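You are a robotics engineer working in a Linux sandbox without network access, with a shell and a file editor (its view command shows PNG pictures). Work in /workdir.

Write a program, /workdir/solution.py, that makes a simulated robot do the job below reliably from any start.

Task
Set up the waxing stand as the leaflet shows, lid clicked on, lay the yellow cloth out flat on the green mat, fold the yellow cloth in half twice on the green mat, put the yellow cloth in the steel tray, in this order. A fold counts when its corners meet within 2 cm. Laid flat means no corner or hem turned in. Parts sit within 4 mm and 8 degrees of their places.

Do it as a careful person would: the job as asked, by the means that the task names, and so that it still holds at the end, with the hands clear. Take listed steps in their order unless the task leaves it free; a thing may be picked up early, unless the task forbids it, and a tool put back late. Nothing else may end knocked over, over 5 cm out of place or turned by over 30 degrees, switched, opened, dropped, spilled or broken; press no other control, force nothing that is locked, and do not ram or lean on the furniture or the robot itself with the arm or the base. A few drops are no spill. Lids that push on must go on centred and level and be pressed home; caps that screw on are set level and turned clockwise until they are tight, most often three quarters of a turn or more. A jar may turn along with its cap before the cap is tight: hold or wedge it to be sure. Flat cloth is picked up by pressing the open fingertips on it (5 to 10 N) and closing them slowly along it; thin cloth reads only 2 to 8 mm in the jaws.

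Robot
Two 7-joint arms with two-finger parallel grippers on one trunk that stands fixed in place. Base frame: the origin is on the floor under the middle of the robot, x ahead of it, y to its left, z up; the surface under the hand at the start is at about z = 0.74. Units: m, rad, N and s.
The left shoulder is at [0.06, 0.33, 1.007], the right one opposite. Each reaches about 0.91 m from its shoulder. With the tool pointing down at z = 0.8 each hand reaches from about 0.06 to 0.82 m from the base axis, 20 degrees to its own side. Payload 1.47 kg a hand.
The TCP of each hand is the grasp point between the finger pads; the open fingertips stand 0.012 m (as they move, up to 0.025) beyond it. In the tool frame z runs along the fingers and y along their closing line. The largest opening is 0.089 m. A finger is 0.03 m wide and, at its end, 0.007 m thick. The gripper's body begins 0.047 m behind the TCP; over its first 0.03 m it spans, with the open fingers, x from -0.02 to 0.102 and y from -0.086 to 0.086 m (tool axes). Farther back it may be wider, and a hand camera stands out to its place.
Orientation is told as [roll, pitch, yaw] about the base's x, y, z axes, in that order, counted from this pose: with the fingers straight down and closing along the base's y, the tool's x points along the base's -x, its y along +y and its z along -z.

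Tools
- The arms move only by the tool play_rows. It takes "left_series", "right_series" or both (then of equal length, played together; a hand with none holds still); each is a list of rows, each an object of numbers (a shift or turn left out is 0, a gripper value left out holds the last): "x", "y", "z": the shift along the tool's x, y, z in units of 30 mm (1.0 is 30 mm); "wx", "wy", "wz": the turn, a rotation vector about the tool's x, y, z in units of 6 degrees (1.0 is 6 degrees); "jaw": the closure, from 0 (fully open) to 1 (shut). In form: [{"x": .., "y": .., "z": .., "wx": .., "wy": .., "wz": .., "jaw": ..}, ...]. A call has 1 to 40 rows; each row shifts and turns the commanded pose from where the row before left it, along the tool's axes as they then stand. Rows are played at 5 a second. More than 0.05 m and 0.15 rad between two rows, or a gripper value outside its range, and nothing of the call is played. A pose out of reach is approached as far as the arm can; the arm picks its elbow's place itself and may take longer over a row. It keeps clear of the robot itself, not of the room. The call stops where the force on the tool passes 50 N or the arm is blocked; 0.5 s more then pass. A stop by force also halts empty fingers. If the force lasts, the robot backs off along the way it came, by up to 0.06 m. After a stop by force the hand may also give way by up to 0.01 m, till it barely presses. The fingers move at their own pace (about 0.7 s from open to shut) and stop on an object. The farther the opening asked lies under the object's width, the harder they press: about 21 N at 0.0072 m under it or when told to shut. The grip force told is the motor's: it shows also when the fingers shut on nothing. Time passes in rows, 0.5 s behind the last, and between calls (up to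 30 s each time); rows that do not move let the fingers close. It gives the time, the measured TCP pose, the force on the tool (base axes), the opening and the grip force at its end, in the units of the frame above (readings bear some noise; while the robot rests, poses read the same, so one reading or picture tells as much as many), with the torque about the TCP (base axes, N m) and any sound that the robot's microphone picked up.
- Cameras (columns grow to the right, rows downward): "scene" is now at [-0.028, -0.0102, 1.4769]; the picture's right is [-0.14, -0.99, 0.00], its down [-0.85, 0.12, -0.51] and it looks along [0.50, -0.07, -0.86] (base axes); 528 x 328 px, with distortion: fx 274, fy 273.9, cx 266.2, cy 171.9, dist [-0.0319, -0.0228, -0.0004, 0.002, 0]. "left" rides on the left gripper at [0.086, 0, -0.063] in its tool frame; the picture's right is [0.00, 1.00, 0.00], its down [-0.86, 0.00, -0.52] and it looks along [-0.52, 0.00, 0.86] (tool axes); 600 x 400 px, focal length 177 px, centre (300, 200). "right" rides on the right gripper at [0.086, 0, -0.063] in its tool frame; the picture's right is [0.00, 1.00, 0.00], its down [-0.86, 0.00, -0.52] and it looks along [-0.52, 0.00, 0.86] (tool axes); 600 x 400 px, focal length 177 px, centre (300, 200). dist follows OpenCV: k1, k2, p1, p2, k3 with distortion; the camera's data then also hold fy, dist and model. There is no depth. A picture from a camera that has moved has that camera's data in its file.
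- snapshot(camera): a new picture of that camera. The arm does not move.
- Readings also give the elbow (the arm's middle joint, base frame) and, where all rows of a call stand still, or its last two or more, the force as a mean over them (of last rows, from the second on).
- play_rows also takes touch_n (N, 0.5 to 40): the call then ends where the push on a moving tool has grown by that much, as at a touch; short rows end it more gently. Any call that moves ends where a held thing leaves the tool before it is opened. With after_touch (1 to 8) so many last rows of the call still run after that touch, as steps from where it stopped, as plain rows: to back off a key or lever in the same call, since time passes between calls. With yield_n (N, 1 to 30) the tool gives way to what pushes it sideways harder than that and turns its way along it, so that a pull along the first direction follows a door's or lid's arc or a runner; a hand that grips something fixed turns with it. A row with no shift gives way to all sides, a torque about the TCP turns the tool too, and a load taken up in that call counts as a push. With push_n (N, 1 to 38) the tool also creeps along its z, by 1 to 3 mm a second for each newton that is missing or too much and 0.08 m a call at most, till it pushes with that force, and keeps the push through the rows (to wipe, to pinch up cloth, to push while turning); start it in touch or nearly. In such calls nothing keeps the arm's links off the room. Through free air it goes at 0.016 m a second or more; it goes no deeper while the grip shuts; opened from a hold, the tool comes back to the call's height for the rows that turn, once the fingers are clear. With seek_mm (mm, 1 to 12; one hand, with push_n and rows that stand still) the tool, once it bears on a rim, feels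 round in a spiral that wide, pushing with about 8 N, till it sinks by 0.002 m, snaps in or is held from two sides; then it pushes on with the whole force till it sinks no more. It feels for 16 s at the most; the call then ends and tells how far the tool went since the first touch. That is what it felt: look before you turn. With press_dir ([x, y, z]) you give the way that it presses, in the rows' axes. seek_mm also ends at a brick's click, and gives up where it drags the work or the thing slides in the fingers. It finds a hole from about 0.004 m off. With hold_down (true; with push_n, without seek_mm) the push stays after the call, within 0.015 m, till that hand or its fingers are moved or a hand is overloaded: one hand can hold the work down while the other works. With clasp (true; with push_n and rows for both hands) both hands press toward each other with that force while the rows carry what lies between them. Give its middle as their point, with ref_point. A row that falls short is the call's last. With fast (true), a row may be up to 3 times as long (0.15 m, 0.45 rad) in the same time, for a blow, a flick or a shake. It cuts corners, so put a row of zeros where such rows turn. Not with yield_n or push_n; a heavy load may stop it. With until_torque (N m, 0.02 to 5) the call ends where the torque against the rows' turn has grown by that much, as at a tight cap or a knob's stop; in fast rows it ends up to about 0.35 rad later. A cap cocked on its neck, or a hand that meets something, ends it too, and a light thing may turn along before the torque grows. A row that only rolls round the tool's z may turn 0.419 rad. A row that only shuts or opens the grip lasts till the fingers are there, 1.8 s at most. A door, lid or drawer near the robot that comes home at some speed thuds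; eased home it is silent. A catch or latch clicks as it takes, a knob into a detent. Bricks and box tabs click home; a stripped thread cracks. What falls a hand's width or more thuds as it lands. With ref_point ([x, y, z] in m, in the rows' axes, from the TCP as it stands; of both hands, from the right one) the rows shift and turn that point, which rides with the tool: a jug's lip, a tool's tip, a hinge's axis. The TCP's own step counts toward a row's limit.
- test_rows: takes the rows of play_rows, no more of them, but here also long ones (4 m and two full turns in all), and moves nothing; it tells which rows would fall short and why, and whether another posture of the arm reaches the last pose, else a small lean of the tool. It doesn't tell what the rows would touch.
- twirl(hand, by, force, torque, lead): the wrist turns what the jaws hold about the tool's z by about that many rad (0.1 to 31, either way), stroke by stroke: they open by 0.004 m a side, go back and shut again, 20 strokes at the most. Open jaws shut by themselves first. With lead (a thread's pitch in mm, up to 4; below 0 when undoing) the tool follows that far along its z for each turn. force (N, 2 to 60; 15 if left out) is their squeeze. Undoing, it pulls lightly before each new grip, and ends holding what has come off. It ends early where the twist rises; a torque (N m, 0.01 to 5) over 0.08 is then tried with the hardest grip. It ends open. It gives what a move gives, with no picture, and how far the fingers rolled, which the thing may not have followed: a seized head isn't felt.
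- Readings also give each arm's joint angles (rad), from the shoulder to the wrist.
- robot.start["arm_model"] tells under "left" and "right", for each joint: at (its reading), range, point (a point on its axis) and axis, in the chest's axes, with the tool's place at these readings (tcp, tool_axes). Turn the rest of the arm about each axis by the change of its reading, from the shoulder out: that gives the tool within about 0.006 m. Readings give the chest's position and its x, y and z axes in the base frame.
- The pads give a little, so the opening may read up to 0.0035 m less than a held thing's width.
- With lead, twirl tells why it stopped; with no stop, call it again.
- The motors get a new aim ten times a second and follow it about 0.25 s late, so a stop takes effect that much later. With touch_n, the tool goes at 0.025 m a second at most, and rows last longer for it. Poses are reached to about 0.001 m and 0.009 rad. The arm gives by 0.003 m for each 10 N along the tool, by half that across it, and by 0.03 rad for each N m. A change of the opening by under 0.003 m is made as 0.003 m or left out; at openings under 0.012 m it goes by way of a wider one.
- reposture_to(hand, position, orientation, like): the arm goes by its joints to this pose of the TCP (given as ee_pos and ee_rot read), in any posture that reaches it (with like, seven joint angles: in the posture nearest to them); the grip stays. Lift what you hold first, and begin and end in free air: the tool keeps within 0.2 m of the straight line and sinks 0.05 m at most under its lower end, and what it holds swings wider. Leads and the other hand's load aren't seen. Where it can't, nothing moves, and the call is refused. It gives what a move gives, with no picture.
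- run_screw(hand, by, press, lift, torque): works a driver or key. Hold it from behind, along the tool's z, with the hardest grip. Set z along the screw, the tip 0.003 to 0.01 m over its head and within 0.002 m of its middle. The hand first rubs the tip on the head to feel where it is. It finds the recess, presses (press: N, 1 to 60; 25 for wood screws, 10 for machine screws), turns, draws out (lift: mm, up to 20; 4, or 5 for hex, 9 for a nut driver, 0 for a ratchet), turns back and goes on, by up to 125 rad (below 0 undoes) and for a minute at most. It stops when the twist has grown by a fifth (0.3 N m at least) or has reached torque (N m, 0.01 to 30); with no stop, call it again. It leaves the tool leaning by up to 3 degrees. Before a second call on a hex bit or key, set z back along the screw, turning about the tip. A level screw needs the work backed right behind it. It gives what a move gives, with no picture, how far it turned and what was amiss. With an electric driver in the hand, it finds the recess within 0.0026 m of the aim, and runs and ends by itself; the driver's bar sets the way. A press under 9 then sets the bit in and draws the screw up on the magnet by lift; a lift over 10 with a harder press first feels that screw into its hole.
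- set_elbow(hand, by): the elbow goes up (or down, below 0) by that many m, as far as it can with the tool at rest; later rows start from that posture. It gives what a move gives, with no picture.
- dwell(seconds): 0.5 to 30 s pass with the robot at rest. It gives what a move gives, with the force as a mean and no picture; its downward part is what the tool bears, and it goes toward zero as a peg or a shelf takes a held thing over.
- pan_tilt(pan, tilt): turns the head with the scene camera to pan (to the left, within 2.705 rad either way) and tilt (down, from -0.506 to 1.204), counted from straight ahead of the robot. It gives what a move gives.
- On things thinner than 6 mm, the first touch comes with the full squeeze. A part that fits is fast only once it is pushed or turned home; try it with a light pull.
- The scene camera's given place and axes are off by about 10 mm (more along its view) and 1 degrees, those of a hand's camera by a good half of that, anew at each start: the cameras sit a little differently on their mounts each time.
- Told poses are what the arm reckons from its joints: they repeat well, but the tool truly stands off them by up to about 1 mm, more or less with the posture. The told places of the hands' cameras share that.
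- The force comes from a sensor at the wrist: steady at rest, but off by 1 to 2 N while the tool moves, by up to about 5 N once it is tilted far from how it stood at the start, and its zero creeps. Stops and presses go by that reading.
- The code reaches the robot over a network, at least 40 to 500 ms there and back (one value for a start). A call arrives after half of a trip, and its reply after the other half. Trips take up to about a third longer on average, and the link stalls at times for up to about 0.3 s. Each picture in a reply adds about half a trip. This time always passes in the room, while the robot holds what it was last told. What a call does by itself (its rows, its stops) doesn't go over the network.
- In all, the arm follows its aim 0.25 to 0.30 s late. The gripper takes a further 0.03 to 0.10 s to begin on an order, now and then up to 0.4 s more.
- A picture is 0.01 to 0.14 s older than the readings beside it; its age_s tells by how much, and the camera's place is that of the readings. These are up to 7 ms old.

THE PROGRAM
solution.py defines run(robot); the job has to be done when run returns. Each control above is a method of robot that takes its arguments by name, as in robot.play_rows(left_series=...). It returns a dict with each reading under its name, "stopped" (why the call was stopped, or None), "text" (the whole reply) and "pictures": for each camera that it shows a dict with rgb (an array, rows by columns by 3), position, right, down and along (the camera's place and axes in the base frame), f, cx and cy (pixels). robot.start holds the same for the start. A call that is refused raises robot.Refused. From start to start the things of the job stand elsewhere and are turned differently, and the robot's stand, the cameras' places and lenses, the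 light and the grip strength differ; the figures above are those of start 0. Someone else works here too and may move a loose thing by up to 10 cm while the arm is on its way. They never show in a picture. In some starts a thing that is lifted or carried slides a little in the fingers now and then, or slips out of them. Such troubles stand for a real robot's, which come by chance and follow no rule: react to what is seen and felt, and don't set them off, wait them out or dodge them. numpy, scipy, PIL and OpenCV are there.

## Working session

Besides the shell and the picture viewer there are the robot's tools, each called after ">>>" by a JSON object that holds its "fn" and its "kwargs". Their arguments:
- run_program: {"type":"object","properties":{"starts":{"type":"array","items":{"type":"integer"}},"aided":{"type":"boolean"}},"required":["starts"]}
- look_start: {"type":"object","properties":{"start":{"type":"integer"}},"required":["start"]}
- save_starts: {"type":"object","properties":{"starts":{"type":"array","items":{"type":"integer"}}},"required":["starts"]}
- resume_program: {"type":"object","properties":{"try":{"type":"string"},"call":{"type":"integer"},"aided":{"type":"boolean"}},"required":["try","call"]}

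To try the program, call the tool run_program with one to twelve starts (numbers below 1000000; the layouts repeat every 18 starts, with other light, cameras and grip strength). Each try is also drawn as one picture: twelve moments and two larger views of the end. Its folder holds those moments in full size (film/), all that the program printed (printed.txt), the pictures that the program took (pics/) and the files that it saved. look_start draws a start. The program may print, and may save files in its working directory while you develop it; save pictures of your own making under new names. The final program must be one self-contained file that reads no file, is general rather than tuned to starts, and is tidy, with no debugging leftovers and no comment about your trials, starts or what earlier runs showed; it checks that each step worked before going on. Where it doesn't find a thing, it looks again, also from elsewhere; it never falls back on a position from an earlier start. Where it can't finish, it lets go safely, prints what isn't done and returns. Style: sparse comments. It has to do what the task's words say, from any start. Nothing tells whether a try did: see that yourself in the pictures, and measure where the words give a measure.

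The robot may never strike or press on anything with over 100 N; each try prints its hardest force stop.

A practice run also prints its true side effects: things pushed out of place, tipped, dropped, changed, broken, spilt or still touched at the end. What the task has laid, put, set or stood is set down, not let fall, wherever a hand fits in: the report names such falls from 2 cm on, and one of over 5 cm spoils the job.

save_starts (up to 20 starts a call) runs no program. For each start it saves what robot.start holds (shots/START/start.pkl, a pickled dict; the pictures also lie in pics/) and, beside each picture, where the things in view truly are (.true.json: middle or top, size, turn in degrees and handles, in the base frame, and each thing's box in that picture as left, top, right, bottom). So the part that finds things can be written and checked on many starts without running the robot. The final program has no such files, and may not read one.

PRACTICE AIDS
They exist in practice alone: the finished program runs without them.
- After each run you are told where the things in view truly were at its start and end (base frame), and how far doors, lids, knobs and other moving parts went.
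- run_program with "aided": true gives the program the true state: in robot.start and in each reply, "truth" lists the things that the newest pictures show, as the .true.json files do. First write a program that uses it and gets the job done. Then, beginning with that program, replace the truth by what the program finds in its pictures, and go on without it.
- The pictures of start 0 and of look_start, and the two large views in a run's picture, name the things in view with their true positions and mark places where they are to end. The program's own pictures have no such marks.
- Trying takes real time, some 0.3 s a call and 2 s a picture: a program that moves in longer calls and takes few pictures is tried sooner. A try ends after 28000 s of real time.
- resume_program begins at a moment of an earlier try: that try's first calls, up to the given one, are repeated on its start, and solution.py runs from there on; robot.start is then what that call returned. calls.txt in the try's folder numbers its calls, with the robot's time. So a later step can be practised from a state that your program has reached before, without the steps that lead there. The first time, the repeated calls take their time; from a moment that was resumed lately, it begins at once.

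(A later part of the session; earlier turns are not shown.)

>>> {"fn": "run_program", "kwargs": {"starts": [0,1,2,3,4,5,6,7,8,10,11,13], "aided": true}}

```text
start 0: the program crashed; ended at 115 s after 55 calls; force stops 0; side effects: wax cloth is still touched; picture: runs/038_start0/film.png
truly, at the start (base frame, m): wax pot middle [0.537, 0.386, 0.769], turned -16.0 degrees; felt dauber middle [0.383, 0.382, 0.777], turned -5.0 degrees; billet rest middle [0.43, 0.245, 0.767], turned 23.0 degrees; billet rest middle [0.6, 0.287, 0.767], turned -104.0 degrees; sample billet middle [0.55, 0.465, 0.752], turned 175.0 degrees; pot lid middle [0.51, 0.237, 0.748], turned -161.0 degrees; yellow cloth middle [0.429, -0.445, 0.763], its own corners [[0.423, -0.402, 0.745], [0.339, -0.497, 0.774], [0.42, -0.467, 0.774], [0.565, -0.412, 0.741]], 28% lying open; green mat top [0.435, -0.055, 0.743], turned -90.0 degrees; wax tray top [0.403, -0.431, 0.744], turned -117.0 degrees; steel tray middle [0.403, -0.431, 0.752], turned -117.0 degrees; leaflet middle [0.789, 0.153, 0.873], turned -90.0 degrees
truly, at the end (base frame, m): wax pot middle [0.537, 0.386, 0.769], turned -16.0 degrees; felt dauber middle [0.383, 0.382, 0.777], turned -5.0 degrees; billet rest middle [0.43, 0.245, 0.767], turned 23.0 degrees; billet rest middle [0.6, 0.287, 0.767], turned -104.0 degrees; sample billet middle [0.55, 0.465, 0.752], turned 175.0 degrees; pot lid middle [0.51, 0.237, 0.748], turned -161.0 degrees; yellow cloth middle [0.535, -0.147, 0.762], its own corners [[0.472, -0.056, 0.752], [0.549, -0.251, 0.785], [0.526, -0.135, 0.744], [0.498, -0.051, 0.746]], 22% lying open; green mat top [0.435, -0.055, 0.743], turned -90.0 degrees; wax tray top [0.403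, -0.431, 0.744], turned -117.0 degrees; steel tray middle [0.403, -0.431, 0.752], turned -117.0 degrees; leaflet middle [0.789, 0.153, 0.873], turned -90.0 degrees
Traceback (most recent call last):
  File "solution.py", line 1398, in run
    if not c.open_up(): log('FAILED');return
           ~~~~~~~~~^^
  File "solution.py", line 1255, in open_up
    self.lay(-0.13, 0.1, 0.28, 0.29, 0.6)
    ~~~~~~~~^^^^^^^^^^^^^^^^^^^^^^^^^^^^^
  File "solution.py", line 1242, in lay
    top, gap = self.hang(begin, depth, apart, yaw)
               ~~~~~~~~~^^^^^^^^^^^^^^^^^^^^^^^^^^
  File "solution.py", line 1233, in hang
    raise Slipped('the hands are in the way of each other')
<run_path>.Slipped: the hands are in the way of each other

start 1: the program crashed; ended at 140 s after 57 calls; force stops 0; side effects: wax cloth is still touched; picture: runs/038_start1/film.png
truly, at the start (base frame, m): wax pot middle [0.611, 0.297, 0.769], turned 100.0 degrees; felt dauber middle [0.787, 0.364, 0.777], turned -57.0 degrees; billet rest middle [0.67, 0.366, 0.767], turned 3.0 degrees; billet rest middle [0.548, 0.354, 0.767], turned 21.0 degrees; sample billet middle [0.752, 0.532, 0.752], turned 158.0 degrees; pot lid middle [0.632, 0.469, 0.748], turned 85.0 degrees; yellow cloth middle [0.579, -0.31, 0.763], its own corners [[0.543, -0.287, 0.745], [0.561, -0.412, 0.774], [0.59, -0.331, 0.774], [0.642, -0.185, 0.741]], 28% lying open; green mat top [0.585, 0.045, 0.743], turned -90.0 degrees; steel tray middle [0.551, -0.322, 0.752], turned -67.0 degrees
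truly, at the end (base frame, m): wax pot middle [0.611, 0.297, 0.769], turned 100.0 degrees; felt dauber middle [0.787, 0.364, 0.777], turned -57.0 degrees; billet rest middle [0.67, 0.366, 0.767], turned 3.0 degrees; billet rest middle [0.548, 0.354, 0.767], turned 21.0 degrees; sample billet middle [0.752, 0.532, 0.752], turned 158.0 degrees; pot lid middle [0.632, 0.469, 0.748], turned 85.0 degrees; yellow cloth middle [0.623, -0.056, 0.758], its own corners [[0.606, 0.053, 0.753], [0.499, -0.002, 0.744], [0.602, -0.033, 0.746], [0.704, -0.011, 0.745]], 26% lying open; green mat top [0.585, 0.045, 0.743], turned -90.0 degrees; wax tray top [0.551, -0.322, 0.744], turned -67.0 degrees; steel tray middle [0.551, -0.322, 0.752], turned -67.0 degrees
Traceback (most recent call last):
  File "solution.py", line 1398, in run
    if not c.open_up(): log('FAILED');return
           ~~~~~~~~~^^
  File "solution.py", line 1255, in open_up
    self.lay(-0.13, 0.1, 0.28, 0.29, 0.6)
    ~~~~~~~~^^^^^^^^^^^^^^^^^^^^^^^^^^^^^
  File "solution.py", line 1242, in lay
    top, gap = self.hang(begin, depth, apart, yaw)
               ~~~~~~~~~^^^^^^^^^^^^^^^^^^^^^^^^^^
  File "solution.py", line 1233, in hang
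    raise Slipped('the hands are in the way of each other')
<run_path>.Slipped: the hands are in the way of each other

start 2: the program ran to its end; ended at 166 s after 86 calls; force stops 0; side effects: wax cloth is still touched; picture: runs/038_start2/film.png
truly, at the start (base frame, m): wax pot middle [0.701, 0.365, 0.769], turned 83.0 degrees; felt dauber middle [0.529, 0.352, 0.777], turned 49.0 degrees; billet rest middle [0.607, 0.37, 0.767], turned 159.0 degrees; billet rest middle [0.496, 0.576, 0.767], turned -34.0 degrees; sample billet middle [0.61, 0.521, 0.752], turned -78.0 degrees; pot lid middle [0.716, 0.48, 0.748], turned 97.0 degrees; yellow cloth middle [0.589, -0.305, 0.763], its own corners [[0.555, -0.279, 0.745], [0.562, -0.406, 0.774], [0.598, -0.327, 0.775], [0.662, -0.186, 0.741]], 28% lying open; green mat top [0.535, 0.045, 0.743], turned -90.0 degrees; steel tray middle [0.56, -0.314, 0.752], turned -72.0 degrees
truly, at the end (base frame, m): wax pot middle [0.701, 0.365, 0.769], turned 83.0 degrees; felt dauber middle [0.529, 0.352, 0.777], turned 49.0 degrees; billet rest middle [0.607, 0.37, 0.767], turned 159.0 degrees; sample billet middle [0.61, 0.521, 0.752], turned -78.0 degrees; yellow cloth middle [0.645, -0.089, 0.761], its own corners [[0.595, -0.01, 0.748], [0.586, -0.157, 0.742], [0.567, -0.056, 0.777], [0.665, -0.003, 0.744]], 15% lying open; green mat top [0.535, 0.045, 0.743], turned -90.0 degrees; wax tray top [0.565, -0.313, 0.744], turned -73.0 degrees; steel tray middle [0.565, -0.313, 0.752], turned -73.0 degrees

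start 3: the program crashed; ended at 124 s after 54 calls; force stops 0; side effects: wax cloth is still touched; picture: runs/038_start3/film.png
truly, at the start (base frame, m): wax pot middle [0.668, 0.324, 0.769], turned -151.0 degrees; felt dauber middle [0.482, 0.424, 0.777], turned -149.0 degrees; billet rest middle [0.518, 0.512, 0.767], turned -102.0 degrees; billet rest middle [0.57, 0.411, 0.767], turned -175.0 degrees; sample billet middle [0.655, 0.567, 0.752], turned -101.0 degrees; pot lid middle [0.642, 0.42, 0.748], turned -179.0 degrees; yellow cloth middle [0.484, -0.259, 0.763], its own corners [[0.457, -0.226, 0.745], [0.436, -0.351, 0.774], [0.489, -0.282, 0.774], [0.582, -0.158, 0.741]], 28% lying open; green mat top [0.485, 0.095, 0.743], turned -90.0 degrees; wax tray top [0.454, -0.261, 0.744], turned -84.0 degrees; steel tray middle [0.454, -0.261, 0.752], turned -84.0 degrees; leaflet middle [0.832, 0.356, 0.873], turned -86.0 degrees
truly, at the end (base frame, m): wax pot middle [0.668, 0.324, 0.769], turned -151.0 degrees; felt dauber middle [0.482, 0.424, 0.777], turned -149.0 degrees; billet rest middle [0.518, 0.512, 0.767], turned -102.0 degrees; billet rest middle [0.57, 0.411, 0.767], turned -175.0 degrees; sample billet middle [0.655, 0.567, 0.752], turned -101.0 degrees; pot lid middle [0.642, 0.42, 0.748], turned -179.0 degrees; yellow cloth middle [0.567, 0.0, 0.758], its own corners [[0.44, 0.045, 0.762], [0.629, -0.097, 0.747], [0.56, 0.056, 0.744], [0.527, 0.098, 0.783]], 27% lying open; green mat top [0.485, 0.095, 0.743], turned -90.0 degrees; wax tray top [0.454, -0.261, 0.744], turned -84.0 degrees; steel tray middle [0.454, -0.261, 0.752], turned -84.0 degrees; leaflet middle [0.832, 0.356, 0.873], turned -86.0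 degrees
Traceback (most recent call last):
  File "solution.py", line 1398, in run
    if not c.open_up(): log('FAILED');return
           ~~~~~~~~~^^
  File "solution.py", line 1255, in open_up
    self.lay(-0.13, 0.1, 0.28, 0.29, 0.6)
    ~~~~~~~~^^^^^^^^^^^^^^^^^^^^^^^^^^^^^
  File "solution.py", line 1242, in lay
    top, gap = self.hang(begin, depth, apart, yaw)
               ~~~~~~~~~^^^^^^^^^^^^^^^^^^^^^^^^^^
  File "solution.py", line 1233, in hang
    raise Slipped('the hands are in the way of each other')
<run_path>.Slipped: the hands are in the way of each other

start 4: the program ran to its end; ended at 142 s after 83 calls; force stops 0; side effects: wax cloth is still touched; picture: runs/038_start4/film.png
truly, at the start (base frame, m): wax pot middle [0.55, 0.23, 0.769], turned -114.0 degrees; felt dauber middle [0.403, 0.469, 0.777], turned 83.0 degrees; billet rest middle [0.614, 0.436, 0.767], turned 129.0 degrees; billet rest middle [0.428, 0.322, 0.767], turned 110.0 degrees; sample billet middle [0.57, 0.336, 0.752], turned -4.0 degrees; pot lid middle [0.431, 0.243, 0.748], turned -30.0 degrees; yellow cloth middle [0.407, -0.399, 0.763], its own corners [[0.386, -0.362, 0.745], [0.343, -0.481, 0.774], [0.407, -0.423, 0.774], [0.521, -0.317, 0.741]], 28% lying open; green mat top [0.435, -0.055, 0.743], turned -90.0 degrees; steel tray middle [0.377, -0.396, 0.752], turned -95.0 degrees; leaflet middle [0.807, 0.193, 0.873], turned -91.0 degrees
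truly, at the end (base frame, m): wax pot middle [0.55, 0.23, 0.769], turned -114.0 degrees; felt dauber middle [0.403, 0.469, 0.777], turned 83.0 degrees; billet rest middle [0.614, 0.436, 0.767], turned 129.0 degrees; billet rest middle [0.428, 0.322, 0.767], turned 110.0 degrees; sample billet middle [0.57, 0.336, 0.752], turned -4.0 degrees; pot lid middle [0.431, 0.243, 0.748], turned -30.0 degrees; yellow cloth middle [0.523, -0.178, 0.762], its own corners [[0.394, -0.084, 0.744], [0.455, -0.152, 0.744], [0.563, -0.219, 0.764], [0.516, -0.092, 0.766]], 28% lying open; green mat top [0.435, -0.055, 0.743], turned -90.0 degrees; wax tray top [0.377, -0.396, 0.744], turned -95.0 degrees; steel tray middle [0.377, -0.396, 0.752], turned -95.0 degrees

start 5: the program crashed; ended at 149 s after 65 calls; force stops 0; side effects: wax cloth is still touched; picture: runs/038_start5/film.png
truly, at the start (base frame, m): wax pot middle [0.645, 0.593, 0.769], turned 171.0 degrees; felt dauber middle [0.558, 0.319, 0.777], turned 96.0 degrees; billet rest middle [0.49, 0.291, 0.767], turned -19.0 degrees; billet rest middle [0.683, 0.303, 0.767], turned 90.0 degrees; sample billet middle [0.665, 0.46, 0.752], turned 140.0 degrees; pot lid middle [0.53, 0.524, 0.748], turned 108.0 degrees; yellow cloth middle [0.611, -0.279, 0.763], its own corners [[0.587, -0.243, 0.745], [0.553, -0.365, 0.774], [0.613, -0.302, 0.774], [0.719, -0.189, 0.741]], 28% lying open; green mat top [0.535, 0.045, 0.743], turned -90.0 degrees; wax tray top [0.581, -0.278, 0.744], turned -90.0 degrees; steel tray middle [0.581, -0.278, 0.752], turned -90.0 degrees
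truly, at the end (base frame, m): wax pot middle [0.645, 0.593, 0.769], turned 171.0 degrees; felt dauber middle [0.558, 0.319, 0.777], turned 96.0 degrees; billet rest middle [0.49, 0.291, 0.767], turned -19.0 degrees; billet rest middle [0.683, 0.303, 0.767], turned 90.0 degrees; sample billet middle [0.665, 0.46, 0.752], turned 140.0 degrees; pot lid middle [0.53, 0.524, 0.748], turned 108.0 degrees; yellow cloth middle [0.61, -0.061, 0.758], its own corners [[0.579, 0.028, 0.744], [0.55, -0.035, 0.743], [0.613, -0.129, 0.771], [0.607, -0.01, 0.752]], 19% lying open; green mat top [0.535, 0.045, 0.743], turned -90.0 degrees; wax tray top [0.585, -0.279, 0.744], turned -91.0 degrees; steel tray middle [0.585, -0.279, 0.752], turned -91.0 degrees
Traceback (most recent call last):
  File "solution.py", line 1398, in run
    if not c.open_up(): log('FAILED');return
           ~~~~~~~~~^^
  File "solution.py", line 1255, in open_up
    self.lay(-0.13, 0.1, 0.28, 0.29, 0.6)
    ~~~~~~~~^^^^^^^^^^^^^^^^^^^^^^^^^^^^^
  File "solution.py", line 1242, in lay
    top, gap = self.hang(begin, depth, apart, yaw)
               ~~~~~~~~~^^^^^^^^^^^^^^^^^^^^^^^^^^
  File "solution.py", line 1233, in hang
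    raise Slipped('the hands are in the way of each other')
<run_path>.Slipped: the hands are in the way of each other

start 6: the program crashed; ended at 116 s after 53 calls; force stops 0; side effects: wax cloth is still touched; picture: runs/038_start6/film.png
truly, at the start (base frame, m): wax pot middle [0.514, 0.243, 0.769], turned 152.0 degrees; felt dauber middle [0.409, 0.48, 0.777], turned 164.0 degrees; billet rest middle [0.532, 0.176, 0.767], turned -77.0 degrees; billet rest middle [0.621, 0.212, 0.767], turned -132.0 degrees; sample billet middle [0.519, 0.385, 0.752], turned 12.0 degrees; pot lid middle [0.414, 0.307, 0.748], turned -92.0 degrees; yellow cloth middle [0.5, -0.439, 0.763], its own corners [[0.485, -0.398, 0.745], [0.424, -0.509, 0.774], [0.496, -0.462, 0.774], [0.626, -0.377, 0.741]], 28% lying open; green mat top [0.435, -0.055, 0.743], turned -90.0 degrees; wax tray top [0.471, -0.431, 0.744], turned -104.0 degrees; steel tray middle [0.471, -0.431, 0.752], turned -104.0 degrees; leaflet middle [0.794, 0.258, 0.873], turned -89.0 degrees
truly, at the end (base frame, m): wax pot middle [0.514, 0.243, 0.769], turned 152.0 degrees; felt dauber middle [0.409, 0.48, 0.777], turned 164.0 degrees; billet rest middle [0.532, 0.176, 0.767], turned -77.0 degrees; billet rest middle [0.621, 0.212, 0.767], turned -132.0 degrees; sample billet middle [0.519, 0.385, 0.752], turned 12.0 degrees; pot lid middle [0.414, 0.307, 0.748], turned -92.0 degrees; yellow cloth middle [0.543, -0.157, 0.757], its own corners [[0.452, -0.081, 0.744], [0.538, -0.189, 0.751], [0.509, -0.17, 0.744], [0.486, -0.041, 0.744]], 27% lying open; green mat top [0.435, -0.055, 0.743], turned -90.0 degrees; wax tray top [0.471, -0.431, 0.744], turned -104.0 degrees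; steel tray middle [0.471, -0.431, 0.752], turned -104.0 degrees
Traceback (most recent call last):
  File "solution.py", line 1398, in run
    if not c.open_up(): log('FAILED');return
           ~~~~~~~~~^^
  File "solution.py", line 1255, in open_up
    self.lay(-0.13, 0.1, 0.28, 0.29, 0.6)
    ~~~~~~~~^^^^^^^^^^^^^^^^^^^^^^^^^^^^^
  File "solution.py", line 1242, in lay
    top, gap = self.hang(begin, depth, apart, yaw)
               ~~~~~~~~~^^^^^^^^^^^^^^^^^^^^^^^^^^
  File "solution.py", line 1233, in hang
    raise Slipped('the hands are in the way of each other')
<run_path>.Slipped: the hands are in the way of each other

start 7: the program ran to its end; ended at 103 s after 53 calls; force stops 0; side effects: wax tray tipped; wax tray is still touched; wax cloth is still touched; picture: runs/038_start7/film.png
truly, at the start (base frame, m): wax pot middle [0.547, 0.395, 0.769], turned -122.0 degrees; felt dauber middle [0.718, 0.409, 0.777], turned -68.0 degrees; billet rest middle [0.712, 0.299, 0.767], turned 15.0 degrees; billet rest middle [0.624, 0.395, 0.767], turned -35.0 degrees; sample billet middle [0.67, 0.582, 0.752], turned 122.0 degrees; pot lid middle [0.614, 0.305, 0.748], turned -35.0 degrees; yellow cloth middle [0.595, -0.335, 0.763], its own corners [[0.573, -0.298, 0.745], [0.533, -0.418, 0.774], [0.596, -0.359, 0.774], [0.707, -0.251, 0.741]], 28% lying open; green mat top [0.535, 0.045, 0.743], turned -90.0 degrees; wax tray top [0.565, -0.333, 0.744], turned -93.0 degrees; steel tray middle [0.565, -0.333, 0.752], turned -93.0 degrees
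truly, at the end (base frame, m): wax pot middle [0.547, 0.395, 0.769], turned -122.0 degrees; felt dauber middle [0.718, 0.409, 0.777], turned -68.0 degrees; billet rest middle [0.712, 0.299, 0.767], turned 15.0 degrees; billet rest middle [0.624, 0.395, 0.767], turned -35.0 degrees; sample billet middle [0.67, 0.582, 0.752], turned 122.0 degrees; pot lid middle [0.614, 0.305, 0.748], turned -35.0 degrees; yellow cloth middle [0.654, -0.041, 0.768], its own corners [[0.672, -0.08, 0.744], [0.653, -0.145, 0.744], [0.693, 0.092, 0.821], [0.678, 0.11, 0.785]], 20% lying open; green mat top [0.535, 0.045, 0.743], turned -90.0 degrees; wax tray top [0.599, 0.033, 0.83], turned 25.0 degrees; steel tray middle [0.601, 0.028, 0.823], turned 25.0 degrees; leaflet middle [0.88, 0.345, 0.873], turned -94.0 degrees

start 8: the program ran to its end; ended at 183 s after 93 calls; force stops 1, the hardest at 50 N; side effects: wax cloth is still touched; picture: runs/038_start8/film.png
truly, at the start (base frame, m): wax pot middle [0.471, 0.232, 0.769], turned -89.0 degrees; felt dauber middle [0.387, 0.569, 0.777], turned -8.0 degrees; billet rest middle [0.611, 0.266, 0.767], turned -148.0 degrees; billet rest middle [0.477, 0.403, 0.767], turned 87.0 degrees; sample billet middle [0.57, 0.505, 0.752], turned 125.0 degrees; pot lid middle [0.507, 0.325, 0.748], turned -149.0 degrees; yellow cloth middle [0.564, -0.359, 0.763], its own corners [[0.53, -0.333, 0.745], [0.536, -0.46, 0.774], [0.573, -0.382, 0.775], [0.639, -0.241, 0.741]], 28% lying open; green mat top [0.485, -0.005, 0.743], turned -90.0 degrees; wax tray top [0.535, -0.368, 0.744], turned -72.0 degrees; steel tray middle [0.535, -0.368, 0.752], turned -72.0 degrees
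truly, at the end (base frame, m): wax pot middle [0.471, 0.232, 0.769], turned -89.0 degrees; felt dauber middle [0.387, 0.569, 0.777], turned -8.0 degrees; billet rest middle [0.611, 0.266, 0.767], turned -148.0 degrees; billet rest middle [0.477, 0.403, 0.767], turned 87.0 degrees; sample billet middle [0.57, 0.505, 0.752], turned 125.0 degrees; pot lid middle [0.507, 0.325, 0.748], turned -149.0 degrees; yellow cloth middle [0.598, -0.139, 0.756], its own corners [[0.543, -0.057, 0.744], [0.605, -0.21, 0.741], [0.535, -0.068, 0.744], [0.618, -0.095, 0.744]], 17% lying open; green mat top [0.485, -0.005, 0.743], turned -90.0 degrees; wax tray top [0.538, -0.368, 0.744], turned -73.0 degrees; steel tray middle [0.538, -0.368, 0.752], turned -73.0 degrees

start 10: the program crashed; ended at 121 s after 54 calls; force stops 0; side effects: wax cloth is still touched; picture: runs/038_start10/film.png
truly, at the start (base frame, m): wax pot middle [0.689, 0.415, 0.769], turned -100.0 degrees; felt dauber middle [0.52, 0.531, 0.777], turned 131.0 degrees; billet rest middle [0.529, 0.301, 0.767], turned -112.0 degrees; billet rest middle [0.659, 0.318, 0.767], turned -106.0 degrees; sample billet middle [0.657, 0.25, 0.752], turned 3.0 degrees; pot lid middle [0.588, 0.406, 0.748], turned 67.0 degrees; yellow cloth middle [0.496, -0.368, 0.763], its own corners [[0.472, -0.333, 0.745], [0.438, -0.454, 0.774], [0.498, -0.392, 0.774], [0.604, -0.28, 0.741]], 28% lying open; green mat top [0.535, -0.005, 0.743], turned -90.0 degrees; steel tray middle [0.466, -0.368, 0.752], turned -91.0 degrees
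truly, at the end (base frame, m): felt dauber middle [0.52, 0.531, 0.777], turned 131.0 degrees; billet rest middle [0.529, 0.301, 0.767], turned -112.0 degrees; billet rest middle [0.659, 0.318, 0.767], turned -106.0 degrees; sample billet middle [0.657, 0.25, 0.752], turned 3.0 degrees; pot lid middle [0.588, 0.406, 0.748], turned 67.0 degrees; yellow cloth middle [0.628, -0.103, 0.76], its own corners [[0.542, -0.028, 0.744], [0.671, -0.177, 0.749], [0.604, -0.07, 0.744], [0.572, -0.012, 0.744]], 23% lying open; green mat top [0.535, -0.005, 0.743], turned -90.0 degrees; wax tray top [0.466, -0.368, 0.744], turned -91.0 degrees; steel tray middle [0.466, -0.368, 0.752], turned -91.0 degrees
Traceback (most recent call last):
  File "solution.py", line 1398, in run
    if not c.open_up(): log('FAILED');return
           ~~~~~~~~~^^
  File "solution.py", line 1255, in open_up
    self.lay(-0.13, 0.1, 0.28, 0.29, 0.6)
    ~~~~~~~~^^^^^^^^^^^^^^^^^^^^^^^^^^^^^
  File "solution.py", line 1242, in lay
    top, gap = self.hang(begin, depth, apart, yaw)
               ~~~~~~~~~^^^^^^^^^^^^^^^^^^^^^^^^^^
  File "solution.py", line 1233, in hang
    raise Slipped('the hands are in the way of each other')
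<run_path>.Slipped: the hands are in the way of each other

start 11: the program crashed; ended at 163 s after 67 calls; force stops 0; side effects: wax cloth is still touched; picture: runs/038_start11/film.png
truly, at the start (base frame, m): wax pot middle [0.614, 0.203, 0.769], turned -5.0 degrees; felt dauber middle [0.618, 0.379, 0.777], turned 164.0 degrees; billet rest middle [0.637, 0.287, 0.767], turned -31.0 degrees; billet rest middle [0.711, 0.268, 0.767], turned 129.0 degrees; sample billet middle [0.748, 0.431, 0.752], turned -36.0 degrees; pot lid middle [0.711, 0.193, 0.748], turned 0.0 degrees; yellow cloth middle [0.639, -0.41, 0.763], its own corners [[0.602, -0.388, 0.745], [0.623, -0.513, 0.774], [0.651, -0.431, 0.774], [0.699, -0.283, 0.741]], 28% lying open; green mat top [0.585, -0.055, 0.743], turned -90.0 degrees; steel tray middle [0.612, -0.422, 0.752], turned -66.0 degrees
truly, at the end (base frame, m): wax pot middle [0.614, 0.203, 0.769], turned -5.0 degrees; felt dauber middle [0.618, 0.379, 0.777], turned 164.0 degrees; billet rest middle [0.637, 0.287, 0.767], turned -31.0 degrees; billet rest middle [0.711, 0.268, 0.767], turned 129.0 degrees; sample billet middle [0.748, 0.431, 0.752], turned -36.0 degrees; pot lid middle [0.711, 0.193, 0.748], turned 0.0 degrees; yellow cloth middle [0.644, -0.15, 0.758], its own corners [[0.626, -0.032, 0.768], [0.611, -0.12, 0.744], [0.558, -0.145, 0.744], [0.595, -0.076, 0.746]], 22% lying open; green mat top [0.585, -0.055, 0.743], turned -90.0 degrees; wax tray top [0.617, -0.421, 0.744], turned -67.0 degrees; steel tray middle [0.617, -0.421, 0.752], turned -67.0 degrees; leaflet middle [0.943, 0.22, 0.873], turned -92.0 degrees
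Traceback (most recent call last):
  File "solution.py", line 1398, in run
    if not c.open_up(): log('FAILED');return
           ~~~~~~~~~^^
  File "solution.py", line 1255, in open_up
    self.lay(-0.13, 0.1, 0.28, 0.29, 0.6)
    ~~~~~~~~^^^^^^^^^^^^^^^^^^^^^^^^^^^^^
  File "solution.py", line 1242, in lay
    top, gap = self.hang(begin, depth, apart, yaw)
               ~~~~~~~~~^^^^^^^^^^^^^^^^^^^^^^^^^^
  File "solution.py", line 1233, in hang
    raise Slipped('the hands are in the way of each other')
<run_path>.Slipped: the hands are in the way of each other

start 13: the program crashed; ended at 128 s after 59 calls; force stops 0; side effects: wax cloth is still touched; picture: runs/038_start13/film.png
truly, at the start (base frame, m): wax pot middle [0.39, 0.065, 0.769], turned 144.0 degrees; felt dauber middle [0.352, 0.239, 0.777], turned 171.0 degrees; billet rest middle [0.474, 0.129, 0.767], turned 16.0 degrees; billet rest middle [0.513, 0.044, 0.767], turned 92.0 degrees; sample billet middle [0.462, 0.292, 0.752], turned -26.0 degrees; pot lid middle [0.39, 0.167, 0.748], turned 93.0 degrees; yellow cloth middle [0.413, -0.595, 0.763], its own corners [[0.402, -0.554, 0.745], [0.33, -0.658, 0.774], [0.407, -0.618, 0.774], [0.544, -0.546, 0.741]], 28% lying open; green mat top [0.385, -0.205, 0.743], turned -90.0 degrees; wax tray top [0.385, -0.585, 0.744], turned -110.0 degrees; steel tray middle [0.385, -0.585, 0.752], turned -110.0 degrees; leaflet middle [0.706, 0.082, 0.873], turned -84.0 degrees
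truly, at the end (base frame, m): wax pot middle [0.39, 0.065, 0.769], turned 144.0 degrees; felt dauber middle [0.352, 0.239, 0.777], turned 171.0 degrees; billet rest middle [0.474, 0.129, 0.767], turned 16.0 degrees; billet rest middle [0.513, 0.044, 0.767], turned 92.0 degrees; sample billet middle [0.462, 0.292, 0.752], turned -26.0 degrees; pot lid middle [0.39, 0.167, 0.748], turned 93.0 degrees; yellow cloth middle [0.507, -0.293, 0.761], its own corners [[0.405, -0.222, 0.745], [0.472, -0.327, 0.745], [0.482, -0.263, 0.749], [0.488, -0.212, 0.749]], 30% lying open; green mat top [0.385, -0.205, 0.743], turned -90.0 degrees; wax tray top [0.385, -0.585, 0.744], turned -110.0 degrees; steel tray middle [0.385, -0.585, 0.752], turned -110.0 degrees; leaflet middle [0.706, 0.082, 0.873], turned -84.0 degrees
Traceback (most recent call last):
  File "solution.py", line 1398, in run
    if not c.open_up(): log('FAILED');return
           ~~~~~~~~~^^
  File "solution.py", line 1255, in open_up
    self.lay(-0.13, 0.1, 0.28, 0.29, 0.6)
    ~~~~~~~~^^^^^^^^^^^^^^^^^^^^^^^^^^^^^
  File "solution.py", line 1242, in lay
    top, gap = self.hang(begin, depth, apart, yaw)
               ~~~~~~~~~^^^^^^^^^^^^^^^^^^^^^^^^^^
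  File "solution.py", line 1233, in hang
    raise Slipped('the hands are in the way of each other')
<run_path>.Slipped: the hands are in the way of each other
```

```bash
cd /workdir; ls; ls dev; wc -l dev/*.py; cat dev/motion.py
```

```text
__pycache__
crop.py
dev
last.sh
lg.sh
mk.sh
mont.py
pics
pr.sh
runs
shots
solution.py
start0
v
base0.py
cal29.py
cam.py
cloth.py
dbg.py
lay.py
log.py
motion.py
mounts.pkl
off.py
run_spread.py
run_stand.py
site.py
stand.py
sum.py
t_cal.py
t_over.py
t_parts.py
vision.py
   77 dev/base0.py
   21 dev/cal29.py
    6 dev/cam.py
  383 dev/cloth.py
  121 dev/dbg.py
   13 dev/lay.py
   59 dev/log.py
  224 dev/motion.py
   16 dev/off.py
   23 dev/run_spread.py
    7 dev/run_stand.py
  178 dev/site.py
  314 dev/stand.py
   17 dev/sum.py
   38 dev/t_cal.py
   21 dev/t_over.py
   22 dev/t_parts.py
  231 dev/vision.py
 1771 total
import copy

import numpy as np
import cv2
from scipy import ndimage
from scipy.optimize import least_squares
from scipy.spatial.transform import Rotation

HANDS = ('left', 'right')
SIDE = {'left': 1, 'right': -1}
SHOULDER = {h: np.array([0.06, 0.33 * s, 1.007]) for h, s in SIDE.items()}
FINGERS_DOWN = np.diag([-1.0, 1.0, -1.0])
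OPENING = 0.089
ARM_SPAN = 0.63
UP = np.array([0.0, 0.0, 1.0])


class Trouble(Exception):
    pass


def rotvec(v):
    return Rotation.from_rotvec(v).as_matrix()


def heading(a):
    return np.array([np.cos(a), np.sin(a)])


def bearing(v):
    return float(np.arctan2(v[1], v[0]))


def wrap(a, period=2 * np.pi):
    return (a + period / 2) % period - period / 2


def unit(v):
    return np.asarray(v, float) / max(np.linalg.norm(v), 1e-9)


def at(xy, z):
    return np.array([xy[0], xy[1], z], float)


def jaw_for(width):
    return float(np.clip(1 - width / OPENING, 0, 1))


def fingertip(width):
    """How far the fingertips stand beyond the TCP."""
    return 0.012 + 0.013 * np.sqrt(max(0.0, 1 - (width / OPENING) ** 2))


def hand_boxes(width):
    """The gripper as boxes in the tool frame, each by two opposite corners; the first six are in its camera's view."""
    pad, tip = width / 2, fingertip(width)
    half = np.array([[(-0.015, pad, tip - 0.04), (0.015, pad + 0.008, tip)],
                     [(-0.016, pad, tip - 0.065), (0.016, pad + 0.021, tip - 0.038)],
                     [(-0.02, pad * 0.8, -0.06), (0.02, 0.052 + 0.4 * width, tip - 0.056)]])
    rest = [[(-0.04, -0.056, -0.3), (0.04, 0.056, -0.045)], [(0.03, -0.025, -0.1), (0.115, 0.025, -0.052)],
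            [(-0.06, -0.03, -0.12), (0, 0.03, -0.075)]]
    return np.sort(np.concatenate([half, half * [1, -1, 1], rest]), axis=1)


def box_corners(box):
    return np.array(np.meshgrid(*box.T)).reshape(3, -1).T


def hand_points(pose, width):
    """Points along the edges of the gripper's boxes."""
    points = []
    for box in hand_boxes(width):
        corners = box_corners(box)
        for i, j in zip(*np.nonzero(np.triu((corners[:, None] != corners).sum(-1) == 1))):
            points += list(np.linspace(corners[i], corners[j], 2 + int(np.linalg.norm(corners[i] - corners[j]) / 0.03)))
    return np.unique(points, axis=0) @ pose.R.T + pose.p


def clearance(pose, width, points):
    """The least distance of the gripper from a cloud of points."""
    local = ((points - pose.p) @ pose.R)[:, None]
    boxes = hand_boxes(width)
    outside = np.maximum(boxes[:, 0] - local, local - boxes[:, 1])
    return float(np.min(np.linalg.norm(np.maximum(outside, 0), axis=-1) + np.minimum(outside.max(-1), 0)))


class Pose:
    """Place of the TCP, yaw (not wrapped) and lean: the way the fingers point off the plumb line, in rad."""

    def __init__(self, p, yaw, lean=(0.0, 0.0)):
        self.p, self.yaw, self.lean = np.array(p, float), float(yaw), np.array(lean, float)

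    @property
    def R(self):
        return rotvec([self.lean[1], -self.lean[0], 0]) @ rotvec([0, 0, self.yaw]) @ FINGERS_DOWN

    @staticmethod
    def of(p, R, near):
        z = R[:, 2]
        lean = unit(z[:2]) * np.arccos(np.clip(-z[2], -1, 1))
        flat = rotvec([-lean[1], lean[0], 0]) @ R @ FINGERS_DOWN
        return Pose(p, near + wrap(bearing(flat[:2, 0]) - near), lean)

    def shifted(self, d):
        return Pose(self.p + d, self.yaw, self.lean)

    def raised(self, z):
        return Pose(at(self.p, z), self.yaw, self.lean)

    def toward(self, other, t):
        return Pose(self.p + t * (other.p - self.p), self.yaw + t * (other.yaw - self.yaw),
                    self.lean + t * (other.lean - self.lean))


def azimuth(hand, p):
    return bearing(np.asarray(p)[:2] - SHOULDER[hand][:2])


def stretch(hand, pose):
    """Distance from shoulder to wrist that the pose takes."""
    z = pose.R[:, 2]
    a = pose.p - 0.247 * z - SHOULDER[hand]
    along = a @ z
    return float(np.hypot(along, np.linalg.norm(a - along * z) - 0.076))


def wrist_room(hand, p, yaw):
    """How far the last joint stays from its ends, in rad."""
    return np.pi - 0.09 - abs(SIDE[hand] * (yaw - azimuth(hand, p)) - np.pi)


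def reaching(hand, p, yaw, way=None, most=0.9):
    """The pose at p that leans no more than the reach needs."""
    way = heading(azimuth(hand, p)) if way is None else way
    for lean in np.arange(0, most + 0.01, 0.02):
        pose = Pose(p, yaw, lean * way)
        if stretch(hand, pose) <= ARM_SPAN:
            break
    return pose


class Body:
    """Moves the arms and keeps the newest readings."""

    def __init__(self, robot):
        self.robot = robot
        self.state = dict(robot.start)
        self.aim = {h: self.pose(h) for h in HANDS}
        self.snaps = 0

    def call(self, name, **args):
        reply = getattr(self.robot, name)(**args)
        self.state.update({k: v for k, v in reply.items() if k != 'pictures'})
        self.snaps += any(line.startswith('heard') and ('snap' in line or 'click' in line)
                          for line in reply['text'].splitlines())
        return reply

    def pose(self, hand):
        p = np.array(self.state[hand + '_ee_pos'])
        R = Rotation.from_euler('xyz', self.state[hand + '_ee_rot']).as_matrix() @ FINGERS_DOWN
        near = azimuth(hand, p) + SIDE[hand] * (self.state[hand + '_joint angles'][6] + np.pi)
        return Pose.of(p, R, near)

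    def width(self, hand):
        return self.state[hand + '_gripper_width']

    def force(self, hand):
        return np.array(self.state[hand + '_force'])

    @staticmethod
    def rows_through(poses):
        rows = []
        for a, b in zip(poses, poses[1:]):
            shift = a.R.T @ (b.p - a.p) / 0.03
            turn = Rotation.from_matrix(a.R.T @ b.R).as_rotvec() / np.radians(6)
            rows.append(dict(zip(('x', 'y', 'z', 'wx', 'wy', 'wz'), map(float, (*shift, *turn)))))
        return rows

    def steps(self, routes, step):
        tracks = {h: [self.aim[h]] for h in routes}
        for leg in zip(*routes.values()):
            legs = {h: (tracks[h][-1], b) for h, b in zip(routes, leg)}
            n = max(max(np.linalg.norm(b.p - a.p) / step,
                        np.hypot(b.yaw - a.yaw, np.linalg.norm(b.lean - a.lean)) / 0.135)
                    for a, b in legs.values())
            n = max(1, int(np.ceil(n - 1e-6)))
            for h, (a, b) in legs.items():
                tracks[h] += [a.toward(b, (i + 1) / n) for i in range(n)]
        return tracks

    def follow(self, routes, step=0.045, jaw=None, rest=0, **options):
        """Takes the hands through their lists of poses; tells whether they got to the end."""
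        tracks = self.steps(routes, step)
        for track in tracks.values():
            track += [track[-1]] * rest
        count = len(next(iter(tracks.values()))) - 1
        for i in range(0, count, 40):
            series = {}
            for h, track in tracks.items():
                rows = series[h + '_series'] = self.rows_through(track[i:i + 41])
                closure = jaw.get(h) if isinstance(jaw, dict) else jaw
                if closure is not None:
                    rows[0]['jaw'] = float(closure)
            reply = self.call('play_rows', **series, **options)
            arrived = not reply['stopped']
            for h, track in tracks.items():
                goal, now = track[min(i + 40, count)], self.pose(h)
                near = np.linalg.norm(now.p - goal.p) < 0.004 and np.linalg.norm(now.R - goal.R) < 0.06
                self.aim[h] = goal if near and not reply['stopped'] else now
                arrived = arrived and near
            if not arrived:
                return False
        return True

    def go(self, hand, *poses, **options):
        return self.follow({hand: poses}, **options)

    def grip(self, hands, closures, **options):
        rows = [{'jaw': float(c)} for c in closures]
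        reply = self.call('play_rows', **{h + '_series': rows for h in hands}, **options)
        if 'push_n' in options:
            self.aim.update({h: self.pose(h) for h in hands})
        return reply
```

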